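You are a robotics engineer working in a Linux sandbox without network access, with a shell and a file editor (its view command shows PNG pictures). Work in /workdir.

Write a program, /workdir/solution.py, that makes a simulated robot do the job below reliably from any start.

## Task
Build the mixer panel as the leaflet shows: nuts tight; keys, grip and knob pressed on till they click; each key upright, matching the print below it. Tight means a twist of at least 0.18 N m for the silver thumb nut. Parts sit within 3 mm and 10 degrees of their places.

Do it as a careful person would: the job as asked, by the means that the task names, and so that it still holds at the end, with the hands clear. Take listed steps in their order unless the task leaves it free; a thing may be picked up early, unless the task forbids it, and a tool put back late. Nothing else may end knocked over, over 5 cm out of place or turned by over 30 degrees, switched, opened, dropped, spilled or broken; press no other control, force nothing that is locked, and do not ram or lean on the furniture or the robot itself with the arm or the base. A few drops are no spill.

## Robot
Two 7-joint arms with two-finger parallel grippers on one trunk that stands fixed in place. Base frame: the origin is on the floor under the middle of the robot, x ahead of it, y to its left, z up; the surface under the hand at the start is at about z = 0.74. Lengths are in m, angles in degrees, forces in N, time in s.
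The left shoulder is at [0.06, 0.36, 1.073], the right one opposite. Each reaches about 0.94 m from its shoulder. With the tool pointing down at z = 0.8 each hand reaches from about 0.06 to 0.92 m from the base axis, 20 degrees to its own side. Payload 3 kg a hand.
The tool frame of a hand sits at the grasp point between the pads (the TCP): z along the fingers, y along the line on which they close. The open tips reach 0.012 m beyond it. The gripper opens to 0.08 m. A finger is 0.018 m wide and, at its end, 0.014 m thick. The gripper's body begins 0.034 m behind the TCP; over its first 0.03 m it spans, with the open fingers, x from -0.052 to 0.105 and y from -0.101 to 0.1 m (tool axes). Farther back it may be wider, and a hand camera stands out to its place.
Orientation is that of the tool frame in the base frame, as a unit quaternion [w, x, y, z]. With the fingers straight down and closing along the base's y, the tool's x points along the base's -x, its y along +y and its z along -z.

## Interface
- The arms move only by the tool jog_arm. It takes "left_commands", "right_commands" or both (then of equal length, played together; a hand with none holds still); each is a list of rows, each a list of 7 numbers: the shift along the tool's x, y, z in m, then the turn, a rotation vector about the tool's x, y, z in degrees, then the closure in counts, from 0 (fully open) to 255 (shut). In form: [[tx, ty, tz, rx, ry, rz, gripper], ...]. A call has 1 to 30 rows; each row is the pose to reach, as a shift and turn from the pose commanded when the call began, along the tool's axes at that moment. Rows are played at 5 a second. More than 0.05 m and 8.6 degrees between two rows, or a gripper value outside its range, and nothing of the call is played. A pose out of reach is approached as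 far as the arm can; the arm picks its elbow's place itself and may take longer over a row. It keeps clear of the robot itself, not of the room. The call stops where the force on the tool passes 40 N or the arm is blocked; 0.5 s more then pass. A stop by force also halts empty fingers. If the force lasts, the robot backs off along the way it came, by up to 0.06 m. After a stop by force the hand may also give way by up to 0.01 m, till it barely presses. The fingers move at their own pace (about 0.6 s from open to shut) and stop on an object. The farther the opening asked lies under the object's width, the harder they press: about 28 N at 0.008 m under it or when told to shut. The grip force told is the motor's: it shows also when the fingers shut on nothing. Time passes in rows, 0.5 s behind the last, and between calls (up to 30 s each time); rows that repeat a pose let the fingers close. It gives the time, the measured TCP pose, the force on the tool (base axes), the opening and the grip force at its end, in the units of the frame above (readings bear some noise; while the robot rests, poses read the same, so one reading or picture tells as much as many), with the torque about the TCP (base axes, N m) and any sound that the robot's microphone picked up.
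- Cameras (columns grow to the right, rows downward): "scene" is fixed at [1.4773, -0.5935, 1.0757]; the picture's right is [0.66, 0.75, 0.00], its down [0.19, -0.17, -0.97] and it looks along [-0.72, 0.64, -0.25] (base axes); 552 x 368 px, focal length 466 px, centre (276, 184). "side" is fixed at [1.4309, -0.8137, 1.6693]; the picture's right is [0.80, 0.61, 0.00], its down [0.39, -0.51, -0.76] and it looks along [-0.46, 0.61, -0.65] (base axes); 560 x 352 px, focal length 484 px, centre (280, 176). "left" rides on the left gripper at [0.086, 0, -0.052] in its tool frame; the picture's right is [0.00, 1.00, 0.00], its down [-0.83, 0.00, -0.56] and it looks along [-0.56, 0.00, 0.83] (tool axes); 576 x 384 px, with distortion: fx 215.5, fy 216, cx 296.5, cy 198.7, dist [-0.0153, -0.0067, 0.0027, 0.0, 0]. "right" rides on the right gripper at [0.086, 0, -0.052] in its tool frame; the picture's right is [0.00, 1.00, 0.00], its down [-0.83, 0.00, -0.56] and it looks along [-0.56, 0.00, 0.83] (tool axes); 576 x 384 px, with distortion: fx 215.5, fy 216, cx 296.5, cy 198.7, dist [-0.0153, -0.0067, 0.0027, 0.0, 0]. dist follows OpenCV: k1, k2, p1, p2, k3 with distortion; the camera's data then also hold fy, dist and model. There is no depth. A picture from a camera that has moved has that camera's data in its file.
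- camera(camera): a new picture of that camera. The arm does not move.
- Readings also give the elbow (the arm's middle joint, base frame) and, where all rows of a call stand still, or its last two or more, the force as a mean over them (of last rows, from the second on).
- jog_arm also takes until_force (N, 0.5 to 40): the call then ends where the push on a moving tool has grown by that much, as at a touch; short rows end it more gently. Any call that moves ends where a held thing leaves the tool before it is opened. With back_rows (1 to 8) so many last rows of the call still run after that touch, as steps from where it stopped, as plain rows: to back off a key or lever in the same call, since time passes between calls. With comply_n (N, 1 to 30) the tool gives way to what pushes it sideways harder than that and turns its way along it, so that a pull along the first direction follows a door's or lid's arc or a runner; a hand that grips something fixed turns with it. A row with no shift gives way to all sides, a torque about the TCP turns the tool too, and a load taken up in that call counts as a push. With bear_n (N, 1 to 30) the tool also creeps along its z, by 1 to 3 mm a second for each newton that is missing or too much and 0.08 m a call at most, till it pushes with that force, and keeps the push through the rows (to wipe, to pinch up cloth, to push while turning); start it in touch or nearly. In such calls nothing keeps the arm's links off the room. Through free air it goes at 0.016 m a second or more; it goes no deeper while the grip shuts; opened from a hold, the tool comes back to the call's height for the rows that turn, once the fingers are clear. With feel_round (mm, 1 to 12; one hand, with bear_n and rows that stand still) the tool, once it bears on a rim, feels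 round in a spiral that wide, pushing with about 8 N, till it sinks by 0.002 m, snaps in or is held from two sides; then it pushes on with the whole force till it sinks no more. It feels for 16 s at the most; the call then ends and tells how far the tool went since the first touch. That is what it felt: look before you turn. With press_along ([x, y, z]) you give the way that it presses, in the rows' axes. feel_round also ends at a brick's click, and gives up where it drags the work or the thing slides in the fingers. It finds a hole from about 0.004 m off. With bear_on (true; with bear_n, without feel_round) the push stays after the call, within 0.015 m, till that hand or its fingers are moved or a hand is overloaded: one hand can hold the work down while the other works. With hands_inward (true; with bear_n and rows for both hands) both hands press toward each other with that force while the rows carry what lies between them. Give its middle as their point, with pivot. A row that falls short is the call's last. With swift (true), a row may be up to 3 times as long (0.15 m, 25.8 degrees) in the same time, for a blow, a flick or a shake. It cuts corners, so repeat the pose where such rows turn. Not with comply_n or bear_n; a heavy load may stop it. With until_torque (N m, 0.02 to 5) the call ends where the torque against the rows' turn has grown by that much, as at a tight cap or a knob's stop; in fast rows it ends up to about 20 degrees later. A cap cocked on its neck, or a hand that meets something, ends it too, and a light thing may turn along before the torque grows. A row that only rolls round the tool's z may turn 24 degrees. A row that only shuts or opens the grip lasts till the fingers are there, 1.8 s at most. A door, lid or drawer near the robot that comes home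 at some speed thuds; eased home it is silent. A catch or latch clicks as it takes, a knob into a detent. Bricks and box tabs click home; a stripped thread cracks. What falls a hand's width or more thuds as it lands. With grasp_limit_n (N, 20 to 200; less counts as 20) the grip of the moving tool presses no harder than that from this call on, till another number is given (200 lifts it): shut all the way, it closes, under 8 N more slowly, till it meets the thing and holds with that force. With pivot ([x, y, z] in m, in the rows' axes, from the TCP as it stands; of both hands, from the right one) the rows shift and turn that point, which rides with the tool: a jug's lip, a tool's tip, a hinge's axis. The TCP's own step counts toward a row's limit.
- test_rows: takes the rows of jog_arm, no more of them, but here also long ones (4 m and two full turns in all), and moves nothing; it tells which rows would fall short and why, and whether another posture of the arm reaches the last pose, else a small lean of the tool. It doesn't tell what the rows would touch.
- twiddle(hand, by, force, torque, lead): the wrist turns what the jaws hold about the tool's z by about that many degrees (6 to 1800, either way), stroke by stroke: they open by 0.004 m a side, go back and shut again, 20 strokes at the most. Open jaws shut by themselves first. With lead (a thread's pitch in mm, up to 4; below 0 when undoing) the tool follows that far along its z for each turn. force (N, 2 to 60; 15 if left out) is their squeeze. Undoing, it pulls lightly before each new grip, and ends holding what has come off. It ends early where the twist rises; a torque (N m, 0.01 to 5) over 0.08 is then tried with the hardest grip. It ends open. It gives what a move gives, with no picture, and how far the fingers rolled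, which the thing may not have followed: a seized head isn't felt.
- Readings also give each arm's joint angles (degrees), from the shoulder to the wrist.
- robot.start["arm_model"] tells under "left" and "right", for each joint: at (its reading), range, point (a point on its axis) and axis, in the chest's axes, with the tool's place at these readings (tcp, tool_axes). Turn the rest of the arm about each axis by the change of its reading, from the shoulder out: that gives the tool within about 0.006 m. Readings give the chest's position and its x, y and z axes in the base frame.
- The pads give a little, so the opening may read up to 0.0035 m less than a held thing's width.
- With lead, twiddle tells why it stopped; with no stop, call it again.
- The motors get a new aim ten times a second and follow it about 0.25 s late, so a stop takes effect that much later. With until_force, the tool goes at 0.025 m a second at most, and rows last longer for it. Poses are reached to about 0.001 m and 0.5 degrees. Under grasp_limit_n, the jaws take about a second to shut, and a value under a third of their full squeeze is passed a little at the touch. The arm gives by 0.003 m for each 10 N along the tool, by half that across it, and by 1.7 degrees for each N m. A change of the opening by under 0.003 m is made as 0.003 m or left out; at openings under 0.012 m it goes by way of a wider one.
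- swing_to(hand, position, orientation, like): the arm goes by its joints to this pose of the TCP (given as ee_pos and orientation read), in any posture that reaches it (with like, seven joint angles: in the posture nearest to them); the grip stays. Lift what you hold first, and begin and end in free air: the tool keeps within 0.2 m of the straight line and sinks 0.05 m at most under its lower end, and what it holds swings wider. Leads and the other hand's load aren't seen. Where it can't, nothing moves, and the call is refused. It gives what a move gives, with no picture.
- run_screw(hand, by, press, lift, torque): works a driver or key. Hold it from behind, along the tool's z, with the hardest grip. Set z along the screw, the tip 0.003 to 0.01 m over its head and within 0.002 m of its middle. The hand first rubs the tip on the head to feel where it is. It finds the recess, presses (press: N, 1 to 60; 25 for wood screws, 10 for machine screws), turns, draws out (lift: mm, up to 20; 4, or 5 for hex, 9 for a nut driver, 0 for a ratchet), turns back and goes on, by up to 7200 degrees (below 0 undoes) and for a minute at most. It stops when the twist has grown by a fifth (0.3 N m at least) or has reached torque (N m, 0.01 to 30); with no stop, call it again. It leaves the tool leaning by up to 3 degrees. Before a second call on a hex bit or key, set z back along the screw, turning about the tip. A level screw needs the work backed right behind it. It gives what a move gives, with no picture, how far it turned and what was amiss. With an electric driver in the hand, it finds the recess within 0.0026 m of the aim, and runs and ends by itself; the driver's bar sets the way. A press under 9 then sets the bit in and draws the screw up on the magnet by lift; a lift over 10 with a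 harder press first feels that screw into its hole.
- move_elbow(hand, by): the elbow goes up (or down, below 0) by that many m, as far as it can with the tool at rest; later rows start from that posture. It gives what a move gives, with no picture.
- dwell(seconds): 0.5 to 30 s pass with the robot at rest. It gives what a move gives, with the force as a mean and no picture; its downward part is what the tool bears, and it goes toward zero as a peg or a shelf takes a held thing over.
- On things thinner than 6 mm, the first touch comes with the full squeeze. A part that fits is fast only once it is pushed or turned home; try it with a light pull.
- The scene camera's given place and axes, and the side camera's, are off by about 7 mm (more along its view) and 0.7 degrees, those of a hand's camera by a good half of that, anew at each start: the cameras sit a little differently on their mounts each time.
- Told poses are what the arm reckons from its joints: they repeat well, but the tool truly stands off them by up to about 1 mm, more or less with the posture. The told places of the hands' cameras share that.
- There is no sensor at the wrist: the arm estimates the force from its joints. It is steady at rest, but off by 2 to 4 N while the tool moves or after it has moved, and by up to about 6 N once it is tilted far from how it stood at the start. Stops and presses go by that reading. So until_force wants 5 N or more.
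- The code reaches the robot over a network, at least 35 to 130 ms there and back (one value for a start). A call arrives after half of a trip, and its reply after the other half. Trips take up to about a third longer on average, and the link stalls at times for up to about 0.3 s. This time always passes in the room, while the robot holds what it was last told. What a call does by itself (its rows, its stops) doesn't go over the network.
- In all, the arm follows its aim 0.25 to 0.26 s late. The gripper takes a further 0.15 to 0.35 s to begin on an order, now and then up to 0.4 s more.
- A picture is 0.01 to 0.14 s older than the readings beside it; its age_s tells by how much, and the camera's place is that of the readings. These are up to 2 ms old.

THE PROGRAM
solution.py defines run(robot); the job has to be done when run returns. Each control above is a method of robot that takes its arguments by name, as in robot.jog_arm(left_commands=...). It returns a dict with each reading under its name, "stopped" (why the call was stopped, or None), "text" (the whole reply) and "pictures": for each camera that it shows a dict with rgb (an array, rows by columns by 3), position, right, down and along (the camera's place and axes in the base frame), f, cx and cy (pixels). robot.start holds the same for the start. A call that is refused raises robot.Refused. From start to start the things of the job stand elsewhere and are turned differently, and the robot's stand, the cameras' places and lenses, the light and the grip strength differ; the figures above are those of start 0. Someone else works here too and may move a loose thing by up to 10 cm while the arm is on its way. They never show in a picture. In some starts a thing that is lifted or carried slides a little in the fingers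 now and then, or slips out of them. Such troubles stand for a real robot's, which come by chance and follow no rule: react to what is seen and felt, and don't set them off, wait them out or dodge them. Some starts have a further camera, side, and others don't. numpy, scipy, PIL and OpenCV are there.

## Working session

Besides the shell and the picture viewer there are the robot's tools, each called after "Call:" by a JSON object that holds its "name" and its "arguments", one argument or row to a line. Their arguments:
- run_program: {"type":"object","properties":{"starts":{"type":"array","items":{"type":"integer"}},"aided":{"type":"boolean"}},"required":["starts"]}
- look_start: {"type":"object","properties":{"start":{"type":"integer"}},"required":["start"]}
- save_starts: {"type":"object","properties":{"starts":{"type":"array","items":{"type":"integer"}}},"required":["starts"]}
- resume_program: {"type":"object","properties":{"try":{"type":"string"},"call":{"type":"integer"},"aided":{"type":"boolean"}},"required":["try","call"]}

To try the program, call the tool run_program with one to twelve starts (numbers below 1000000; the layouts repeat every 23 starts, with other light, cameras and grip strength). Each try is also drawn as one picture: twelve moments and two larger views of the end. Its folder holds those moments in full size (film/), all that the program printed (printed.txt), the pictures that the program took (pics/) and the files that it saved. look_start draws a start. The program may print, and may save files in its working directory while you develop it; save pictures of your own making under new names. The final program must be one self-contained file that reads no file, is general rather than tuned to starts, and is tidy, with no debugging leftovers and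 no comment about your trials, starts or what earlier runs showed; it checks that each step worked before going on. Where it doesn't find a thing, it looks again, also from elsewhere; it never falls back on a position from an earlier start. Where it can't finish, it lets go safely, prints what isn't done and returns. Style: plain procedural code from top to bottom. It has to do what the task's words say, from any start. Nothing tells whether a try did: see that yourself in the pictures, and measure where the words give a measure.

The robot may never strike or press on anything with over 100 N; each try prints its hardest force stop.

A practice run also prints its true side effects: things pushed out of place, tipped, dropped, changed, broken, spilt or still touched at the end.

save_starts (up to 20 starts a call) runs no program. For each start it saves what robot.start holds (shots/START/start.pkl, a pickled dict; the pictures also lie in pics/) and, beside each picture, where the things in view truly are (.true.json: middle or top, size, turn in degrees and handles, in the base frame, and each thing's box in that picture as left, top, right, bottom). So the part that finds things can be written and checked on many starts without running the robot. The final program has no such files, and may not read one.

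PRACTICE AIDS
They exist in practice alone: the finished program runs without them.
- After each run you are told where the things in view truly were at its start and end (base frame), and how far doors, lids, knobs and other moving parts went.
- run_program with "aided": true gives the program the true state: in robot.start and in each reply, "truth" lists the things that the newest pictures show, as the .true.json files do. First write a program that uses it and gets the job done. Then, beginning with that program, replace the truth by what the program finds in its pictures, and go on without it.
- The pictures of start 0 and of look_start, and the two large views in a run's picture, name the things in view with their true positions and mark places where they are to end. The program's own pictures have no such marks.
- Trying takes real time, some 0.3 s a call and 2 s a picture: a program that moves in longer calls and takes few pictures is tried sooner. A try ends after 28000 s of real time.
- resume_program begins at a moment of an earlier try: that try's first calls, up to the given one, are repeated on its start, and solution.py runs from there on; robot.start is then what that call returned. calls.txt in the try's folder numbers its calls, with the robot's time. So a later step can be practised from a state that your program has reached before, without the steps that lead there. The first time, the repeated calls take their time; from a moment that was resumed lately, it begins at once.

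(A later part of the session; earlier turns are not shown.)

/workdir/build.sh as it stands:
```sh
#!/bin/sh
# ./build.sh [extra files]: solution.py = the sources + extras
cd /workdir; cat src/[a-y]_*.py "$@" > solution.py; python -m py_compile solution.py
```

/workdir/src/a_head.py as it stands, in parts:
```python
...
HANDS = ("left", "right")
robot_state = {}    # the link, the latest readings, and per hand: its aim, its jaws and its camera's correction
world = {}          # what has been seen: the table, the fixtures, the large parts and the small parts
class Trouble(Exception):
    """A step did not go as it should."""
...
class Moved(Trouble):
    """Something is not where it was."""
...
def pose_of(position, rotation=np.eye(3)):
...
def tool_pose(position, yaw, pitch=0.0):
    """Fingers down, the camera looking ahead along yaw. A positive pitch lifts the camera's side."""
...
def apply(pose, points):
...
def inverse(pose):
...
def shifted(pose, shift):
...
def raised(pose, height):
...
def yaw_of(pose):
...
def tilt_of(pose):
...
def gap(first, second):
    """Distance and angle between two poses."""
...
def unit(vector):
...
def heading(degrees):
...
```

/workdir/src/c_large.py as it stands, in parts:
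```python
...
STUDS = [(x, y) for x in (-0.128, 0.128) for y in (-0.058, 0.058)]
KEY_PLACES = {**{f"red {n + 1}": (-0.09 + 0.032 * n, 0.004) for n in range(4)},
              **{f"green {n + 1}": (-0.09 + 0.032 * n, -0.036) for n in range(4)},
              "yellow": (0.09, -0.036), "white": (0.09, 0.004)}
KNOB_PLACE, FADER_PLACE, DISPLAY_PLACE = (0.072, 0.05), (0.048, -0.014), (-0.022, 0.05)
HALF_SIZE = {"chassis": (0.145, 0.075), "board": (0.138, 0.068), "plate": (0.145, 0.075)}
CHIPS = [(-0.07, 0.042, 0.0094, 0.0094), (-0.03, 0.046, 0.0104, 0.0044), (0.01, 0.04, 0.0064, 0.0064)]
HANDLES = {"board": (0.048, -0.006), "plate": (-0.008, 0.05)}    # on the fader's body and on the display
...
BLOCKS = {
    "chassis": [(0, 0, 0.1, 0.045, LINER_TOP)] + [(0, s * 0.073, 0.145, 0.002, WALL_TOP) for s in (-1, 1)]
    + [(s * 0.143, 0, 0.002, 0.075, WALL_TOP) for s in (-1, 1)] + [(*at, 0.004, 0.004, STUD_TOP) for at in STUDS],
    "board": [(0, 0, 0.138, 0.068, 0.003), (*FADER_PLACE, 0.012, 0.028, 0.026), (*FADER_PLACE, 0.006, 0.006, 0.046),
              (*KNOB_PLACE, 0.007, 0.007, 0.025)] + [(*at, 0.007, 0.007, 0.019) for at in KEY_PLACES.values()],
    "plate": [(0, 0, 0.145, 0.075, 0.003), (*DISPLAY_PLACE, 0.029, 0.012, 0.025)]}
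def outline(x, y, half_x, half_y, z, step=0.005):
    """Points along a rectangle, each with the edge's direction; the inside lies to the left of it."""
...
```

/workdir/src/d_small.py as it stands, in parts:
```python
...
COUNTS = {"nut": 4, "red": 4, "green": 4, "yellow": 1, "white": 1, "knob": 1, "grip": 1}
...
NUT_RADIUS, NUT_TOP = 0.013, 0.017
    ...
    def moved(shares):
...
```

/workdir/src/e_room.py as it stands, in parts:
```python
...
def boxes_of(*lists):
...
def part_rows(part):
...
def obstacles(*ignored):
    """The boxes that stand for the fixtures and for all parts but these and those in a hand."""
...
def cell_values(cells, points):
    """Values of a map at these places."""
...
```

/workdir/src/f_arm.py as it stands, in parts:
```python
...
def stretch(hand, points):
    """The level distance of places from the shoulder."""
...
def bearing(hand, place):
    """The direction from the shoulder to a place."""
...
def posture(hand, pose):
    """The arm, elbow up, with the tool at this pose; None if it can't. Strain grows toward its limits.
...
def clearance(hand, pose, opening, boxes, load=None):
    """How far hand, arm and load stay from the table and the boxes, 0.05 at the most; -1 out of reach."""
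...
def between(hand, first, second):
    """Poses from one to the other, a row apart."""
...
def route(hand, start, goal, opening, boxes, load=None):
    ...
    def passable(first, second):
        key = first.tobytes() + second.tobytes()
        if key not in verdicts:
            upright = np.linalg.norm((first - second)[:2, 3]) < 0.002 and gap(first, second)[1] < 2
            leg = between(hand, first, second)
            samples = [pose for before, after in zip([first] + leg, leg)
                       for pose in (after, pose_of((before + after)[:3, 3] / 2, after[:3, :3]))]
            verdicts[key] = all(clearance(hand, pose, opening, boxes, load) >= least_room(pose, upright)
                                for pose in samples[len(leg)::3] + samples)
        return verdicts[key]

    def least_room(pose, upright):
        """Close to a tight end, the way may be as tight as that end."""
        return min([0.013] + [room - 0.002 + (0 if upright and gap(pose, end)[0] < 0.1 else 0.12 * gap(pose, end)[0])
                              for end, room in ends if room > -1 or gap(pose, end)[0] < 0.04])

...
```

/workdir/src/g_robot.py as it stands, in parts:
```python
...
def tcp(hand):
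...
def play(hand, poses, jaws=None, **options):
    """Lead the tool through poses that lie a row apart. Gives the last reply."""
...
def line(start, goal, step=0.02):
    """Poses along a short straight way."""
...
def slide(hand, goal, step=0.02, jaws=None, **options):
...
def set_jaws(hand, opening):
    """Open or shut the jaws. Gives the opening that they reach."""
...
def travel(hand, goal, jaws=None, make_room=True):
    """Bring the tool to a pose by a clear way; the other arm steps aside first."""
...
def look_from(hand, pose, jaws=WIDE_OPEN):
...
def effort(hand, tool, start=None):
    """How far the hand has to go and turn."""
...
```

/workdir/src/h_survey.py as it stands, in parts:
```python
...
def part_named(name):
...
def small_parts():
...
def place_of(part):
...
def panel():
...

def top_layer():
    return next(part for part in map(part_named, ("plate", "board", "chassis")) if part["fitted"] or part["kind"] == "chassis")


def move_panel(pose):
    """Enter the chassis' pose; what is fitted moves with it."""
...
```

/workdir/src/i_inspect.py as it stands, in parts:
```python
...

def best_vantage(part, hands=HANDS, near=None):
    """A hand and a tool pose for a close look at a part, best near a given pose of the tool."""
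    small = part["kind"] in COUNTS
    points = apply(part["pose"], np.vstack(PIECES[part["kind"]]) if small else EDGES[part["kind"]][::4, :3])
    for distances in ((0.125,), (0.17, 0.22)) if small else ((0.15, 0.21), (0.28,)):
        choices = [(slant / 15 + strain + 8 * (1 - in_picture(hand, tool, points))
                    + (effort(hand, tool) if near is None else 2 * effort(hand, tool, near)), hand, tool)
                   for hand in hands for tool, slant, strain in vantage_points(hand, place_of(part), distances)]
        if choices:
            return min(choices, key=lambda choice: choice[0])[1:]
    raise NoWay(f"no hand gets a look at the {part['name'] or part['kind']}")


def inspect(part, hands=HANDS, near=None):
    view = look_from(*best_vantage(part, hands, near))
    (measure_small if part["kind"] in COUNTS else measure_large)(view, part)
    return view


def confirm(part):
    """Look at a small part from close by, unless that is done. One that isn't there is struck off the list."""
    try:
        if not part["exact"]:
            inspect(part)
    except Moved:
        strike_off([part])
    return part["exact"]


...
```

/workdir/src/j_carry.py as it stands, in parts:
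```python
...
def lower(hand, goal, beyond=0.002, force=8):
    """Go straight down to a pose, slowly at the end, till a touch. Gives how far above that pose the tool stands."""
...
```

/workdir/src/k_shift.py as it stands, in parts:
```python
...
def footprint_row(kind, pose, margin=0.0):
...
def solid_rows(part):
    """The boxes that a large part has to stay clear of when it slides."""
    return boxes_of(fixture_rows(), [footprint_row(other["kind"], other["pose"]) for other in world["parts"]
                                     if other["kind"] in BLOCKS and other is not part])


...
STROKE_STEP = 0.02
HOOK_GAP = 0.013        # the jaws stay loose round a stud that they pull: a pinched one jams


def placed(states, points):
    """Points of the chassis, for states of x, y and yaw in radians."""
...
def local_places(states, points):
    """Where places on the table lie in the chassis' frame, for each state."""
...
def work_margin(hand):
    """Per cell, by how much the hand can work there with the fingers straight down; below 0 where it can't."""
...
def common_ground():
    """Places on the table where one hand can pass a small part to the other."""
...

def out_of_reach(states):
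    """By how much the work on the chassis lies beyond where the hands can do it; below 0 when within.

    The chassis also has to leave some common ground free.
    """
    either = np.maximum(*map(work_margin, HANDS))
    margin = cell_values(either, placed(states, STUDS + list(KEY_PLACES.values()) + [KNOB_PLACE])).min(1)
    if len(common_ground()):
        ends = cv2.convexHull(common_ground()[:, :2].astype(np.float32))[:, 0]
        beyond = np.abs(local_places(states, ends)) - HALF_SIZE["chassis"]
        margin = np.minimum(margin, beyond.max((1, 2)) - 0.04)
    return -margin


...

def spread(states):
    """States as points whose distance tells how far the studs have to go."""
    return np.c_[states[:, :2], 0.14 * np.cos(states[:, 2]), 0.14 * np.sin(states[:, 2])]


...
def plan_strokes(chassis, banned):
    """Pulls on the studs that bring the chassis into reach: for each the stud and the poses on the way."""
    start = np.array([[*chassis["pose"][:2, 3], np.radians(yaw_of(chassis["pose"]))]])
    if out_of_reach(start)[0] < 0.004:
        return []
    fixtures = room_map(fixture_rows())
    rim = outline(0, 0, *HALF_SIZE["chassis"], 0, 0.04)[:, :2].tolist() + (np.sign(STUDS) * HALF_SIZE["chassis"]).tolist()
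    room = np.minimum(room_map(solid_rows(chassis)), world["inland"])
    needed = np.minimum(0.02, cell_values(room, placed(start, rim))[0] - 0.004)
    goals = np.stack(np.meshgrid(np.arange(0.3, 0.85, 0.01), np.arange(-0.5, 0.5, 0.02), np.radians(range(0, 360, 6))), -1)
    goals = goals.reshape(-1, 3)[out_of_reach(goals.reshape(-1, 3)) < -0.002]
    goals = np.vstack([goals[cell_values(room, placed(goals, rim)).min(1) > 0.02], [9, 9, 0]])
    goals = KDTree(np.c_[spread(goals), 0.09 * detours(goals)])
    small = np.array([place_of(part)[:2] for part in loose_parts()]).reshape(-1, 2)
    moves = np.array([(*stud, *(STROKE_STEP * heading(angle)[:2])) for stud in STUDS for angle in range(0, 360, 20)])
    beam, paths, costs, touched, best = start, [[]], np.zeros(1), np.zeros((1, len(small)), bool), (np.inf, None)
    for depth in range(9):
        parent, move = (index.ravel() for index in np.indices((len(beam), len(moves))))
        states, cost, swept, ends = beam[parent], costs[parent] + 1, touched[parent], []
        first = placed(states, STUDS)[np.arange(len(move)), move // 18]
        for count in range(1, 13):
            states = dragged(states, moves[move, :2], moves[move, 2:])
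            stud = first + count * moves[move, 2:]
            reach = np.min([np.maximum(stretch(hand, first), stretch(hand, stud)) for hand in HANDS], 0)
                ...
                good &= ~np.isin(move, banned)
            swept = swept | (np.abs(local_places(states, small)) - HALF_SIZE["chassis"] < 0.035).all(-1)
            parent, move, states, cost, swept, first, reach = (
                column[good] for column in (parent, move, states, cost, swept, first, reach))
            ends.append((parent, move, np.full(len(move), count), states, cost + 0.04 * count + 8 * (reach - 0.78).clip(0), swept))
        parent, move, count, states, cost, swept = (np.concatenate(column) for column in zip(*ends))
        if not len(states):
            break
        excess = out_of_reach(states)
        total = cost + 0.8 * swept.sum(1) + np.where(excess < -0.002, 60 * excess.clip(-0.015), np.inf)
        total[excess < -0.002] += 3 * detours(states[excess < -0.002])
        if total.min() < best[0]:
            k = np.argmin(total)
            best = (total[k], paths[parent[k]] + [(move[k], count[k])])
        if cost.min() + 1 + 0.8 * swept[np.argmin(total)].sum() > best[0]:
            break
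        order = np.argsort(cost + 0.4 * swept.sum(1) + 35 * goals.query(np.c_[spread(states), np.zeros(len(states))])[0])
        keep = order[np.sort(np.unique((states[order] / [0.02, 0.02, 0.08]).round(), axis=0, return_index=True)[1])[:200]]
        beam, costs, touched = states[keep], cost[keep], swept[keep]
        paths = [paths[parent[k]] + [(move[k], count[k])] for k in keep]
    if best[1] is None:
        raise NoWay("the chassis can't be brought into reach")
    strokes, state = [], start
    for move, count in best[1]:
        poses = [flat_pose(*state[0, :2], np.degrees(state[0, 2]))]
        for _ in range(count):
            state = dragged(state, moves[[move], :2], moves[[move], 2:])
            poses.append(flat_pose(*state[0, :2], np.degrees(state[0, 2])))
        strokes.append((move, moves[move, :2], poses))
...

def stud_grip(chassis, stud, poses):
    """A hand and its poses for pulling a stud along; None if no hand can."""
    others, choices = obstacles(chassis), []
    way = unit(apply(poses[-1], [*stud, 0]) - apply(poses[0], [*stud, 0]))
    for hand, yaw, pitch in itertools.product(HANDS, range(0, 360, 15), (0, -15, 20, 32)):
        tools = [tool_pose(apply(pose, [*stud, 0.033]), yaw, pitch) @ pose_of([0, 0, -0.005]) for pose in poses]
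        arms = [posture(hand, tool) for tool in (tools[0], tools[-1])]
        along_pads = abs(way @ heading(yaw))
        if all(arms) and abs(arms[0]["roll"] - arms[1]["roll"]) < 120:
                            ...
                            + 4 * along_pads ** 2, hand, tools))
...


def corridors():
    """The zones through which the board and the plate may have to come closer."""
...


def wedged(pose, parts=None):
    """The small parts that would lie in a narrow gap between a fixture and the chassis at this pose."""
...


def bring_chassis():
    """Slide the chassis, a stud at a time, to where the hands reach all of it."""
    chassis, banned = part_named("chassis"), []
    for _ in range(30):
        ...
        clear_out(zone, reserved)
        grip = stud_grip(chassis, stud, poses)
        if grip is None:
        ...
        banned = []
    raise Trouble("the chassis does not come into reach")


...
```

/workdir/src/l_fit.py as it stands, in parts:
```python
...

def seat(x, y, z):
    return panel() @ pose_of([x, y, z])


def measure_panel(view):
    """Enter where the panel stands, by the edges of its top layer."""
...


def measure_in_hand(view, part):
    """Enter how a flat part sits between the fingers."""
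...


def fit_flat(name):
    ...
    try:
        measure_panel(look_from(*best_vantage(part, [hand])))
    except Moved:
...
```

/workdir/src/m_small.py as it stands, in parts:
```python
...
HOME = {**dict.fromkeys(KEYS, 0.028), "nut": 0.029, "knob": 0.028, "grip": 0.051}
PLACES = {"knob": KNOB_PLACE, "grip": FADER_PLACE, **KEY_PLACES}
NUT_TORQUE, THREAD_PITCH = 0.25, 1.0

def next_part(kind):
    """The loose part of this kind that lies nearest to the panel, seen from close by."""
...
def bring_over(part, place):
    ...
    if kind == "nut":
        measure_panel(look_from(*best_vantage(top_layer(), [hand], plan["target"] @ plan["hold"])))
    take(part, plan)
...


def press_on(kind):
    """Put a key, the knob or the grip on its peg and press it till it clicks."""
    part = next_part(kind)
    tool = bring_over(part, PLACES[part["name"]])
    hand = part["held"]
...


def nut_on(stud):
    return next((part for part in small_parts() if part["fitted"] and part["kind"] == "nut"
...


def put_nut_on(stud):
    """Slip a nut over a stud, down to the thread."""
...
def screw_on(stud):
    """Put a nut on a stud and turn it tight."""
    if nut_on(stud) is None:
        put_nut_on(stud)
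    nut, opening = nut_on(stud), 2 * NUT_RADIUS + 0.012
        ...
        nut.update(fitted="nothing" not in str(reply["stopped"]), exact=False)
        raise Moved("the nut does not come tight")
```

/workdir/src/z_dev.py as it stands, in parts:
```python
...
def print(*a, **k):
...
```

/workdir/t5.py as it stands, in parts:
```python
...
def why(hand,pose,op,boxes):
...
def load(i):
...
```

View /workdir/v/a.png

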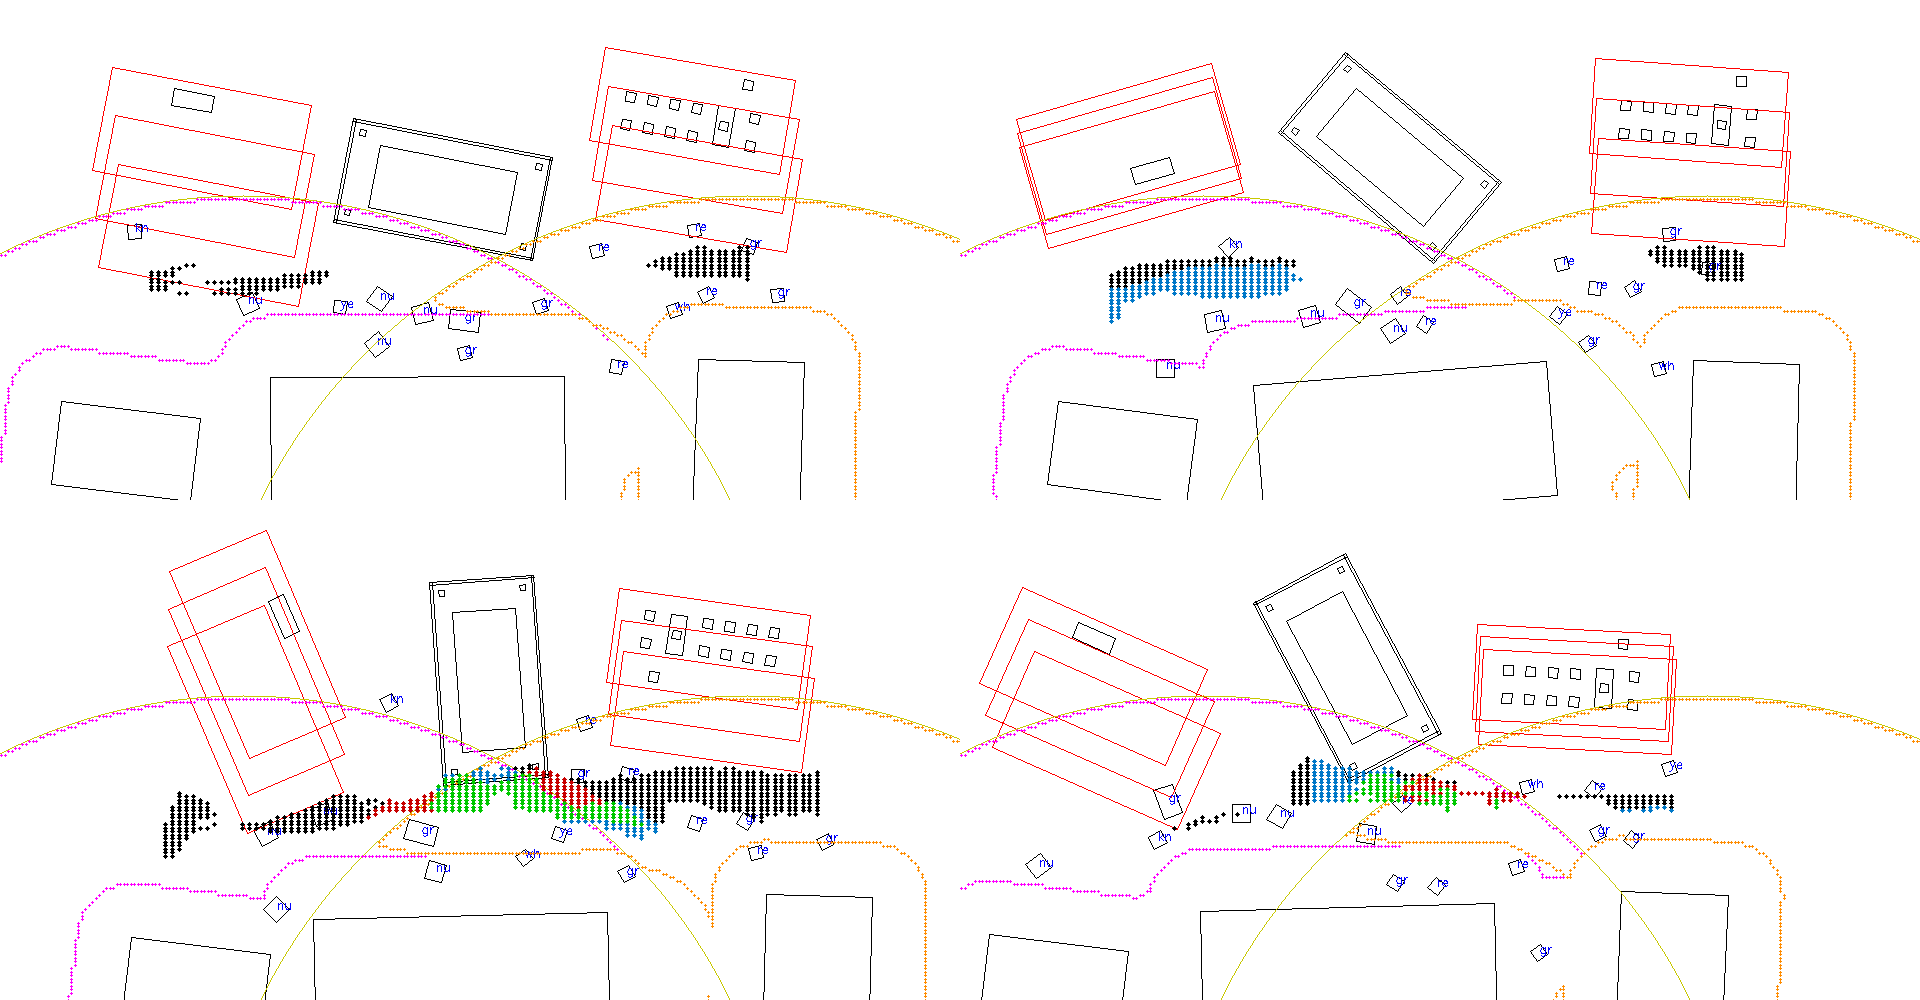

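```bash
cd /workdir && python3 - <<'E'
def sub(path, old, new, count=1):
    s=open(path).read(); assert old in s, (path, old[:60]); open(path,'w').write(s.replace(old,new) if count==0 else s.replace(old,new,count))
def cut(path, start, end, new):
    s=open(path).read(); a=s.index(start); b=s.index(end,a) if end else len(s); open(path,'w').write(s[:a]+new+s[b:])
K='src/k_shift.py'
cut(K,'def out_of_reach','def spread','''def work_left():
    """The places on the panel where something is still to be done."""
    done = [part["name"] for part in small_parts() if part["fitted"]]
    return [stud for stud in STUDS if not (nut_on(stud) or {}).get("tight")] \\
        + [place for name, place in PLACES.items() if name not in done]


def flats_left():
    return [part for part in map(part_named, HANDLES) if not part["fitted"]]


def margin_of(states):
    """By how much the work left lies where the hands can do it, and the chassis leaves common ground free."""
    margin = cell_values(np.maximum(*map(work_margin, HANDS)), placed(states, work_left())).min(1)
    if len(common_ground()):
        ends = cv2.convexHull(common_ground()[:, :2].astype(np.float32))[:, 0]
        margin = np.minimum(margin, (np.abs(local_places(states, ends)) - HALF_SIZE["chassis"]).max((1, 2)) - 0.04)
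    return margin


def drawbacks(states, least):
    """What it costs, in strokes, to go on with the chassis standing so; infinite where the next work can't be done.

    For the board and the plate alone it may stand where it has to be moved on from. It should not bar their
    way, nor stand beyond the hand on whose side they lie.
    """
    margin = margin_of(states)
    costs = np.where(margin > least, 60 * (0.015 - margin).clip(0), 4.5 if flats_left() else np.inf)
    for part in flats_left():
        place = apply(part["pose"], [*HANDLES[part["kind"]], 0])
        own = [hand for hand in HANDS if cell_values(work_margin(hand), place) > 0.02] \\
            or [min(HANDS, key=lambda hand: stretch(hand, place))]
        reached = {hand: cell_values(work_margin(hand), placed(states, [HANDLES[part["kind"]]])[:, 0]) > least for hand in HANDS}
        costs += np.where(np.any([reached[hand] for hand in own], 0), 0, np.where(reached["left"] | reached["right"], 3, np.inf))
        crossed = np.vstack([apply(pose, outline(0, 0, *HALF_SIZE[part["kind"]], 0, 0.05)[:, :3]) for pose in corridor(part)])
        barring = np.abs(local_places(states[costs < np.inf], crossed[:, :2])) - HALF_SIZE["chassis"] < 0.005 + least
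        costs[costs < np.inf] += 8 * barring.all(-1).any(1)
    return costs


''')
cut(K,'def corridors','def wedged','''def corridor(part):
    """The poses through which the board or the plate may have to come closer."""
    hand = min(HANDS, key=lambda hand: stretch(hand, place_of(part)))
    way = max(0.0, stretch(hand, apply(part["pose"], [*HANDLES[part["kind"]], 0])) - 0.77)
    return [shifted(part["pose"], -share * way * heading(bearing(hand, place_of(part)))) for share in (0, 0.5, 1)]


def corridors():
    return boxes_of([footprint_row(part["kind"], pose) for part in flats_left() for pose in corridor(part)])


''')
sub(K,'''    if out_of_reach(start)[0] < 0.004:
        return []
''','''    best = (drawbacks(start, -0.004)[0] - 1, [])
    if best[0] < 1:
        return []
''')
cut(K,'    goals = goals.reshape(-1, 3)[out','    small = ','''    goals = goals.reshape(-1, 3)[cell_values(room, placed(goals.reshape(-1, 3), rim)).min(1) > 0.02]
    goals = KDTree(np.c_[spread(goals), drawbacks(goals, 0.002).clip(0, 300) / 35])
''')
sub(K,'beam, paths, costs, touched, best = start, [[]], np.zeros(1), np.zeros((1, len(small)), bool), (np.inf, None)','beam, paths, costs, touched = start, [[]], np.zeros(1), np.zeros((1, len(small)), bool)')
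cut(K,'        excess = out_of_reach(states)','        if total.min() <','''        total = cost + 0.8 * swept.sum(1) + drawbacks(states, 0.002)
''')
sub(K,'if best[1] is None:','if best[0] == np.inf:')
sub(K,'if other["kind"] in BLOCKS and other is not part])','if other["kind"] in BLOCKS and other is not part and not other["fitted"]])')
cut(K,'def stud_grip','def corridor(','''def hook_for(stud):
    """The tool's height and the jaws' opening for pulling at a stud. The jaws stay loose: a pinched stud jams."""
    if nut_on(stud):
        return 0.047, 2 * NUT_RADIUS + 0.006
    return (0.0445 if part_named("plate")["fitted"] else 0.038), 0.013


def stud_grip(stud, poses):
    """A hand and its poses for pulling a stud along; None if no hand can."""
    moving = [part for part in world["parts"] if part["fitted"] or part["kind"] == "chassis"]
    others, choices, (height, opening) = obstacles(*moving), [], hook_for(stud)
    own = [boxes_of(*(part_rows({**part, "pose": pose @ inverse(panel()) @ part["pose"]}) for part in moving)) for pose in poses]
    way = unit(apply(poses[-1], [*stud, 0]) - apply(poses[0], [*stud, 0]))
    for hand, yaw, pitch in itertools.product(HANDS, range(0, 360, 15), (0, -15, 20, 32)):
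        dip = 0.009 * abs(np.sin(np.radians(pitch))) * part_named("plate")["fitted"]
        tools = [tool_pose(apply(pose, [*stud, height - 0.005 + dip]), yaw, pitch) @ pose_of([0, 0, -0.005]) for pose in poses]
        arms = [posture(hand, tool) for tool in (tools[0], tools[-1])]
        along_pads = abs(way @ heading(yaw))
        if all(arms) and abs(arms[0]["roll"] - arms[1]["roll"]) < 120:
            choices.append((max(arm["strain"] for arm in arms) + abs(pitch) / 20 + effort(hand, tools[0]) / 4
                            + 4 * along_pads ** 2, hand, tools))
    for _, hand, tools in sorted(choices, key=lambda choice: choice[0]):
        if all(clearance(hand, tool, opening + 0.011, rows) > -0.0005 and clearance(hand, tool, opening + 0.011, others) > 0.004
               for tool, rows in zip(tools, own)):
            return hand, tools
    return None


''')
cut(K,'        grip = stud_grip(chassis','    raise Trouble("the chassis does not','''        grip = stud_grip(stud, poses)
        if grip is None:
            banned.append(move)
            continue
        (hand, tools), opening = grip, hook_for(stud)[1]
        inspect_panel([hand], tools[0])
        if gap(panel(), poses[0])[0] > 0.006 or gap(panel(), poses[0])[1] > 2:
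            continue
        start = shifted(tools[0], apply(panel(), [*stud, 0]) - apply(poses[0], [*stud, 0]))
        travel(hand, raised(start, 0.03), opening + 0.011)
        if lower(hand, start, 0, 12) > 0.003:
            raise Moved("something is in the way at the chassis' stud")
        set_jaws(hand, opening)
        way = line(start, shifted(tools[-1], 0.003 * unit((tools[-1] - start)[:3, 3])), 0.008)
        play(hand, line(start, way[0], 0.003) + way[1:] + way[-1:])
        move_panel(poses[np.argmin([gap(tool, tcp(hand))[0] for tool in tools])])
        set_jaws(hand, opening + 0.011)
        slide(hand, raised(robot_state[hand]["aim"], 0.035))
        inspect_panel([hand])
        banned = []
''')
sub(K,'HOOK_GAP = 0.013        # the jaws stay loose round a stud that they pull: a pinched one jams\n','')
sub(K,'''    """Slide the chassis, a stud at a time, to where the hands reach all of it."""''','''    """Slide the chassis, a stud at a time, to where the hands reach what is to be done next."""''')
# move panel measuring before shifting
s=open('src/l_fit.py').read(); a=s.index('def seat'); b=s.index('def measure_in_hand'); moved=s[a:b]; open('src/l_fit.py','w').write(s[:a]+s[b:])
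s=open('src/m_small.py').read(); a=s.index('def nut_on'); b=s.index('def put_nut_on'); nut=s[a:b]; open('src/m_small.py','w').write(s[:a]+s[b:])
a=moved.index('def measure_panel')
sub('src/h_survey.py','def top_layer',moved[:a]+nut+'def top_layer')
sub('src/i_inspect.py','def best_vantage',moved[a:]+'def best_vantage')
sub('src/i_inspect.py','def confirm','''def inspect_panel(hands=HANDS, near=None):
    measure_panel(look_from(*best_vantage(top_layer(), hands, near)))


def confirm''')
sub('src/i_inspect.py','''    view = look_from(*best_vantage(part, hands, near))
    (measure_small if part["kind"] in COUNTS else measure_large)(view, part)
    return view
''','''    (measure_small if part["kind"] in COUNTS else measure_large)(look_from(*best_vantage(part, hands, near)), part)
''')
sub('src/l_fit.py','measure_panel(look_from(*best_vantage(top_layer(), [hand], plan["target"] @ plan["hold"])))','inspect_panel([hand], plan["target"] @ plan["hold"])')
sub('src/l_fit.py','measure_panel(look_from(*best_vantage(part, [hand])))','inspect_panel([hand])')
sub('src/m_small.py','measure_panel(look_from(*best_vantage(top_layer(), [hand], plan["target"] @ plan["hold"])))','inspect_panel([hand], plan["target"] @ plan["hold"])')
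sub('src/m_small.py','PLACES = {"knob": KNOB_PLACE, "grip": FADER_PLACE, **KEY_PLACES}\n','')
sub('src/c_large.py','HALF_SIZE = ','PLACES = {**KEY_PLACES, "knob": KNOB_PLACE, "grip": FADER_PLACE}\nHALF_SIZE = ')
sub('src/m_small.py','''        raise Moved("the nut does not come tight")
''','''        raise Moved("the nut does not come tight")
    nut["tight"] = True
''')
sub('src/l_fit.py','''    if not part["exact"]:
''','''    bring_chassis()
    if not part["exact"]:
''')
sub('src/m_small.py','''    part = next_part(kind)
''','''    bring_chassis()
    part = next_part(kind)
''')
sub('src/m_small.py','''    if nut_on(stud) is None:
''','''    bring_chassis()
    if nut_on(stud) is None:
''')
E
(timeout 570 python3 t4.py 1 2 3 5 8 > m1.txt 2>&1 &  timeout 570 python3 t4.py 12 14 16 20 23 > m2.txt 2>&1; wait); cat m1.txt m2.txt
```

```text
1 [0.64 0.06] 58 calls 338 takes 29 35s cha4/7 red2/2 red2/2 gre2/2 yel2/2 whi2/2 gri3/7
2 [0.68 0.22] 101 calls 410 takes 34 41s cha2/6 nut5/9 [no hand can bring the nut to its place] red3/2 red2/1 red2/2 red2/2 gre2/1 gre2/1 gre2/1 gre2/1 gri2/1
3 [0.68 0.19] 105 calls 491 takes 42 55s cha5/9 pla6/9 nut4/6 nut2/2 red2/2 red2/2 red2/2 gre2/1 gre2/2 gre2/2 yel2/2 whi2/2 gri3/6
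5 [0.7  0.01] 81 calls 366 takes 31 38s cha8/12 nut2/3 red2/5 red2/1 yel2/2 gri2/2
8 [ 0.41 -0.14] -28 calls 246 takes 21 21s cha0/1 red2/1 red2/2 gri2/2
12 [ 0.75 -0.28] 96 calls 323 takes 30 53s cha4/10 boa3/4 pla3/6 nut7/16 [a small part can't be moved out of the way] nut2/2 nut2/2 red2/1 FAIL red: {'the right hand finds no clear way'}
14 [ 0.55 -0.14] 162 calls 256 takes 22 24s cha0/1 gre2/1 whi2/1 gri3/5
16 [0.75 0.23] -102 calls 450 takes 37 54s cha5/16 boa2/4 nut3/5 red2/1 red2/1 red2/2 gre2/2 gre2/2 gre2/1 gre2/2 yel2/2 whi2/2 gri3/6
20 [0.71 0.1 ] -100 calls 358 takes 29 37s cha5/10 pla2/3 red2/2 gre2/2 gre2/4 [no hand can bring the green 2 to its place;no hand can bring the green 2 to its place] gre2/2 gri2/2
23 [0.7  0.01] 86 calls 366 takes 31 34s cha7/10 red2/2 red2/2 gre2/2 yel2/1 kno2/3 [no hand can bring the knob to its place] gri2/2
```

```bash
cd /workdir && sed -i 's/4.5 if flats_left()/9 if flats_left()/; s/+= 8 \* barring/+= 12 * barring/' src/k_shift.py && cat > t8.py <<'E'
from t5 import *
def dbg(path):
    w,s,(h,a,t,op,B,ld)=pickle.load(open(path,'rb')); world.clear(); world.update(w); robot_state.update(s)
    for q in (a,t): print(h,q[:3,3].round(3),round(yaw_of(q)),round(tilt_of(q)),posture(h,q) and round(posture(h,q)['roll']),why(h,q,op,B),clearance(h,q,op,B,ld))
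    for up in (0,.03,.1,.2):print([ (round(1e3*why(h,q,op,B)[0]),why(h,q,op,B)[1][0]) for q in between(h,raised(a,up),raised(t,up))][::2])
    for q in (a,t): print([(round(1e3*why(h,raised(q,u),op,B)[0]),why(h,raised(q,u),op,B)[1][0]) for u in np.arange(0,.2,.02)])
if __name__=='__main__':
  for i in sys.argv[1:]: dbg(f'v/route{i}.pkl')
E
python3 t8.py 12
```

```text
right [ 0.481 -0.217  0.82 ] -40 0 59 (0.017527528116385124, 'limb') 0.017527528116385124
right [ 0.425 -0.17   0.788] 60 0 -33 (0.006896900444989441, 'palmF') 0.006896900444989441
[(15, 'l'), (5, 'p'), (2, 'p'), (-9, 'p'), (-15, 'p'), (2, 'p'), (7, 'p')]
[(17, 'p'), (5, 'p'), (2, 'p'), (-9, 'p'), (-15, 'p'), (2, 'p'), (7, 'p')]
[(32, 'p'), (10, 'p'), (2, 'p'), (-4, 'p'), (-15, 'p'), (2, 'p'), (7, 'p')]
[(50, 'f'), (50, 'f'), (43, 'p'), (38, 'p'), (32, 'f'), (28, 'p'), (26, 'p')]
[(18, 'l'), (26, 'f'), (27, 'p'), (27, 'p'), (27, 'p'), (27, 'p'), (27, 'p'), (27, 'p'), (30, 'p'), (43, 'p')]
[(7, 'p'), (7, 'p'), (7, 'p'), (7, 'p'), (7, 'p'), (7, 'p'), (7, 'p'), (7, 'p'), (7, 'p'), (12, 'p')]
```

```bash
cd /workdir && python3 - <<'E'
def sub(path, old, new, count=1):
    s=open(path).read(); assert old in s, (path, old[:60]); open(path,'w').write(s.replace(old,new) if count==0 else s.replace(old,new,count))
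F='src/f_arm.py'
sub(F,"            upright = np.linalg.norm((first - second)[:2, 3]) < 0.002 and gap(first, second)[1] < 2\n","")
sub(F,"least_room(pose, upright)","least_room(pose)",0)
sub(F,'''        """Close to a tight end, the way may be as tight as that end."""
        return min([0.013] + [room - 0.002 + (0 if upright and gap(pose, end)[0] < 0.1 else 0.12 * gap(pose, end)[0])
''','''        """Close to a tight end and right above it, the way may be as tight as that end."""
        return min([0.013] + [room - 0.002 + 0.12 * np.linalg.norm((pose - end)[:2, 3]) + 0.0001 * gap(pose, end)[1]
''')
E
cat > edit.py <<'E'
def sub(path, old, new, count=1):
    path=f'src/{path}.py'; s=open(path).read(); assert old in s, (path, old[:60]); open(path,'w').write(s.replace(old,new) if count==0 else s.replace(old,new,count))
def cut(path, start, end, new):
    path=f'src/{path}.py'; s=open(path).read(); a=s.index(start); b=s.index(end,a) if end else len(s); open(path,'w').write(s[:a]+new+s[b:])
E
cat > undef.py <<'E'
import ast,builtins,sys
t=ast.parse(open('solution.py').read()); d=set(dir(builtins)); used=set()
for n in ast.walk(t):
    if isinstance(n,(ast.FunctionDef,ast.ClassDef)): d.add(n.name)
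    elif isinstance(n,ast.arg): d.add(n.arg)
    elif isinstance(n,ast.alias): d.add(n.asname or n.name)
    elif isinstance(n,ast.ExceptHandler) and n.name: d.add(n.name)
    elif isinstance(n,ast.Name): (used if isinstance(n.ctx,ast.Load) else d).add(n.id)
top={n.name for n in t.body if isinstance(n,(ast.FunctionDef,ast.ClassDef))}|{x.id for n in t.body if isinstance(n,ast.Assign) for x in ast.walk(n.targets[0]) if isinstance(x,ast.Name)}
print('undefined',used-d,'unused',top-used)
E
./build.sh && python3 undef.py && ./build.sh src/z_dev.py && timeout 500 python3 t4.py 12
```

```text
undefined set() unused {'run'}
12 [ 0.75 -0.28] 96 calls 499 takes 43 78s cha4/16 boa3/7 pla3/9 nut7/17 [a small part can't be moved out of the way] nut2/2 nut2/2 red2/1 red2/2 gre2/1 gre2/1 yel2/1 [no hand can bring the white to its place] kno2/1 gri4/12
```

Call:
{"name": "run_program", "arguments": {
  "starts": [6,7,19,9]
}}

```text
start 6: the program ran to its end; ended at 847 s after 269 calls; force stops 0; side effects: none; picture: runs/017_start6/film.png
truly, at the start (base frame, m): panel chassis middle [0.745, 0.022, 0.76], turned 163.0 degrees; circuit board middle [0.81, -0.373, 0.763], turned 104.0 degrees; face plate middle [0.815, 0.323, 0.752], turned -140.0 degrees; silver thumb nut middle [0.396, 0.284, 0.748], turned 96.0 degrees; silver thumb nut middle [0.499, 0.235, 0.748], turned -40.0 degrees; silver thumb nut middle [0.436, 0.348, 0.748], turned 158.0 degrees; silver thumb nut middle [0.543, 0.343, 0.748], turned 71.0 degrees; red key cap middle [0.654, -0.337, 0.748], turned 45.0 degrees; red key cap middle [0.567, -0.136, 0.748], turned -30.0 degrees; red key cap middle [0.62, -0.211, 0.748], turned -70.0 degrees; red key cap middle [0.502, -0.244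, 0.748], turned -136.0 degrees; green key cap middle [0.53, -0.336, 0.748], turned -166.0 degrees; green key cap middle [0.742, -0.162, 0.748], turned 10.0 degrees; green key cap middle [0.384, -0.256, 0.748], turned 82.0 degrees; green key cap middle [0.626, -0.295, 0.748], turned 94.0 degrees; white key cap middle [0.507, -0.046, 0.748], turned 19.0 degrees
truly, at the end (base frame, m): panel chassis middle [0.655, 0.031, 0.76], turned 106.0 degrees; circuit board middle [0.656, 0.032, 0.781], turned 106.0 degrees; face plate middle [0.656, 0.032, 0.778], turned 106.0 degrees; silver thumb nut middle [0.396, 0.284, 0.748], turned 96.0 degrees; silver thumb nut middle [0.746, -0.076, 0.777], turned 23.0 degrees; silver thumb nut middle [0.436, 0.348, 0.748], turned 158.0 degrees; silver thumb nut middle [0.634, -0.108, 0.777], turned 9.0 degrees; red key cap middle [0.654, -0.337, 0.748], turned 45.0 degrees; red key cap middle [0.567, -0.136, 0.748], turned -30.0 degrees; red key cap middle [0.62, -0.211, 0.748], turned -70.0 degrees; red key cap middle [0.502, -0.244, 0.748], turned -136.0 degrees; green key cap middle [0.53, -0.336, 0.748], turned -166.0 degrees; green key cap middle [0.696, -0.38, 0.748], turned 0.0 degrees; green key cap middle [0.384, -0.256, 0.748], turned 82.0 degrees; green key cap middle [0.626, -0.295, 0.748], turned 94.0 degrees; white key cap middle [0.531, -0.081, 0.748], turned 135.0 degrees
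no hand can bring the nut to its place
no hand can bring the nut to its place
no hand can bring the nut to its place
no hand can bring the nut to its place
no hand can bring the nut to its place
no hand can bring the nut to its place
no hand can bring the nut to its place
giving up. Not done: tightening nut 3, tightening nut 4, pressing on a red part, pressing on a red part, pressing on a red part, pressing on a red part, pressing on a green part, pressing on a green part, pressing on a green part, pressing on a green part, pressing on a yellow part, pressing on a white part, pressing on a knob part, pressing on a grip part.
steps 6 calls 269

start 7: the program ran to its end; ended at 1522 s after 505 calls; force stops 0; side effects: none; picture: runs/017_start7/film.png
truly, at the start (base frame, m): panel chassis middle [0.669, 0.006, 0.76], turned 84.0 degrees; circuit board middle [0.783, -0.414, 0.763], turned 2.0 degrees; face plate middle [0.823, 0.406, 0.752], turned -19.0 degrees; silver thumb nut middle [0.621, 0.243, 0.748], turned 20.0 degrees; silver thumb nut middle [0.48, 0.196, 0.748], turned 152.0 degrees; silver thumb nut middle [0.583, 0.345, 0.748], turned -170.0 degrees; silver thumb nut middle [0.473, 0.021, 0.748], turned -94.0 degrees; red key cap middle [0.612, -0.186, 0.748], turned 127.0 degrees; red key cap middle [0.692, -0.245, 0.748], turned -100.0 degrees; red key cap middle [0.516, -0.117, 0.748], turned 108.0 degrees; red key cap middle [0.526, -0.256, 0.748], turned 2.0 degrees; green key cap middle [0.482, -0.368, 0.748], turned 118.0 degrees; green key cap middle [0.461, -0.119, 0.748], turned 166.0 degrees; green key cap middle [0.489, -0.044, 0.748], turned 30.0 degrees; green key cap middle [0.529, -0.53, 0.748], turned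 54.0 degrees; white key cap middle [0.481, -0.327, 0.748], turned -45.0 degrees
truly, at the end (base frame, m): panel chassis middle [0.668, 0.007, 0.76], turned 84.0 degrees; circuit board middle [0.669, 0.007, 0.781], turned 84.0 degrees; face plate middle [0.669, 0.007, 0.778], turned 84.0 degrees; silver thumb nut middle [0.596, -0.114, 0.777], turned -27.0 degrees; silver thumb nut middle [0.739, 0.128, 0.777], turned 156.0 degrees; silver thumb nut middle [0.624, 0.14, 0.777], turned 171.0 degrees; silver thumb nut middle [0.712, -0.127, 0.777], turned 124.0 degrees; red key cap middle [0.655, -0.082, 0.775], turned 84.0 degrees; red key cap middle [0.659, -0.05, 0.775], turned 83.0 degrees; red key cap middle [0.662, -0.018, 0.775], turned 84.0 degrees; red key cap middle [0.666, 0.014, 0.775], turned 84.0 degrees; green key cap middle [0.482, -0.368, 0.748], turned 118.0 degrees; green key cap middle [0.461, -0.119, 0.748], turned 166.0 degrees; green key cap middle [0.488, -0.046, 0.748], turned 39.0 degrees; green key cap middle [0.529, -0.53, 0.748], turned 54.0 degrees; white key cap middle [0.481, -0.327, 0.748], turned -45.0 degrees
the plate lies otherwise than planned
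the panel is not where it was
the panel is not where it was
the panel is not where it was
the panel is not where it was
the panel is not where it was
the panel is not where it was
the panel is not where it was
giving up. Not done: pressing on a green part, pressing on a green part, pressing on a green part, pressing on a green part, pressing on a yellow part, pressing on a white part, pressing on a knob part, pressing on a grip part.
steps 12 calls 505

start 19: the program ran to its end; ended at 2328 s after 858 calls; force stops 0; side effects: none; picture: runs/017_start19/film.png
truly, at the start (base frame, m): panel chassis middle [0.488, -0.259, 0.76], turned 164.0 degrees; circuit board middle [0.494, 0.156, 0.763], turned -33.0 degrees; face plate middle [0.527, -0.562, 0.752], turned 152.0 degrees; silver thumb nut middle [0.682, -0.163, 0.748], turned 40.0 degrees; silver thumb nut middle [0.727, -0.285, 0.748], turned 8.0 degrees; silver thumb nut middle [0.771, -0.34, 0.748], turned -116.0 degrees; silver thumb nut middle [0.748, -0.608, 0.748], turned 61.0 degrees; red key cap middle [0.814, -0.145, 0.748], turned 175.0 degrees; red key cap middle [0.657, -0.01, 0.748], turned 141.0 degrees; red key cap middle [0.897, 0.135, 0.748], turned -83.0 degrees; red key cap middle [0.804, -0.09, 0.748], turned 118.0 degrees; green key cap middle [0.763, 0.128, 0.748], turned 169.0 degrees; green key cap middle [0.61, -0.055, 0.748], turned -28.0 degrees; green key cap middle [0.728, 0.017, 0.748], turned 0.0 degrees; green key cap middle [0.52, -0.016, 0.748], turned -80.0 degrees; white key cap middle [0.897, 0.07, 0.748], turned 112.0 degrees
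truly, at the end (base frame, m): panel chassis middle [0.487, -0.259, 0.76], turned 164.0 degrees; circuit board middle [0.488, -0.261, 0.781], turned 164.0 degrees; face plate middle [0.488, -0.26, 0.778], turned 164.0 degrees; silver thumb nut middle [0.626, -0.239, 0.777], turned 24.0 degrees; silver thumb nut middle [0.594, -0.351, 0.777], turned -4.0 degrees; silver thumb nut middle [0.778, -0.333, 0.751], turned -107.0 degrees; silver thumb nut middle [0.381, -0.168, 0.777], turned 84.0 degrees; red key cap middle [0.814, -0.145, 0.748], turned 175.0 degrees; red key cap middle [0.657, -0.01, 0.748], turned 141.0 degrees; red key cap middle [0.897, 0.135, 0.748], turned -83.0 degrees; red key cap middle [0.804, -0.09, 0.748], turned 118.0 degrees; green key cap middle [0.763, 0.128, 0.748], turned 169.0 degrees; green key cap middle [0.61, -0.055, 0.748], turned -28.0 degrees; green key cap middle [0.728, 0.017, 0.748], turned 0.0 degrees; green key cap middle [0.52, -0.016, 0.748], turned -80.0 degrees; white key cap middle [0.897, 0.07, 0.748], turned 112.0 degrees
the nut has left the fingers
no nut part is in sight
no nut part is in sight
no nut part is in sight
no nut part is in sight
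no nut part is in sight
no nut part is in sight
no nut part is in sight
giving up. Not done: tightening nut 4, pressing on a red part, pressing on a red part, pressing on a red part, pressing on a red part, pressing on a green part, pressing on a green part, pressing on a green part, pressing on a green part, pressing on a yellow part, pressing on a white part, pressing on a knob part, pressing on a grip part.
steps 7 calls 858

start 9: the program ran to its end; ended at 1975 s after 696 calls; force stops 0; side effects: none; picture: runs/017_start9/film.png
truly, at the start (base frame, m): panel chassis middle [0.789, 0.053, 0.76], turned -175.0 degrees; circuit board middle [0.923, -0.308, 0.763], turned 81.0 degrees; face plate middle [0.849, 0.343, 0.752], turned 79.0 degrees; silver thumb nut middle [0.706, 0.33, 0.748], turned 131.0 degrees; silver thumb nut middle [0.532, 0.327, 0.748], turned 91.0 degrees; silver thumb nut middle [0.616, 0.215, 0.748], turned 177.0 degrees; silver thumb nut middle [0.706, 0.189, 0.748], turned -28.0 degrees; red key cap middle [0.666, -0.191, 0.748], turned 77.0 degrees; red key cap middle [0.64, -0.442, 0.748], turned 108.0 degrees; red key cap middle [0.679, -0.139, 0.748], turned 178.0 degrees; red key cap middle [0.753, -0.089, 0.748], turned -136.0 degrees; green key cap middle [0.471, -0.192, 0.748], turned -69.0 degrees; green key cap middle [0.832, -0.095, 0.748], turned -123.0 degrees; green key cap middle [0.606, -0.309, 0.748], turned -33.0 degrees; green key cap middle [0.543, -0.191, 0.748], turned 106.0 degrees; white key cap middle [0.703, -0.091, 0.748], turned 177.0 degrees
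truly, at the end (base frame, m): panel chassis middle [0.686, -0.004, 0.76], turned -97.0 degrees; circuit board middle [0.687, -0.003, 0.781], turned -97.0 degrees; face plate middle [0.685, -0.003, 0.778], turned -97.0 degrees; silver thumb nut middle [0.614, -0.125, 0.777], turned 86.0 degrees; silver thumb nut middle [0.729, -0.138, 0.777], turned -106.0 degrees; silver thumb nut middle [0.758, 0.117, 0.777], turned 169.0 degrees; silver thumb nut middle [0.643, 0.13, 0.777], turned -61.0 degrees; red key cap middle [0.701, 0.086, 0.775], turned -96.0 degrees; red key cap middle [0.697, 0.054, 0.775], turned -97.0 degrees; red key cap middle [0.693, 0.022, 0.775], turned -97.0 degrees; red key cap middle [0.69, -0.009, 0.775], turned -97.0 degrees; green key cap middle [0.661, 0.09, 0.775], turned -97.0 degrees; green key cap middle [0.77, -0.5, 0.748], turned 165.0 degrees; green key cap middle [0.659, -0.348, 0.748], turned -91.0 degrees; green key cap middle [0.65, -0.005, 0.775], turned -97.0 degrees; white key cap middle [0.486, -0.291, 0.748], turned 121.0 degrees
the chassis is not where it was
the chassis is not where it was
the panel is not where it was
the panel is not where it was
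the panel is not where it was
the panel is not where it was
the panel is not where it was
the panel is not where it was
the panel is not where it was
giving up. Not done: pressing on a green part, pressing on a green part, pressing on a yellow part, pressing on a white part, pressing on a knob part, pressing on a grip part.
steps 14 calls 696
```

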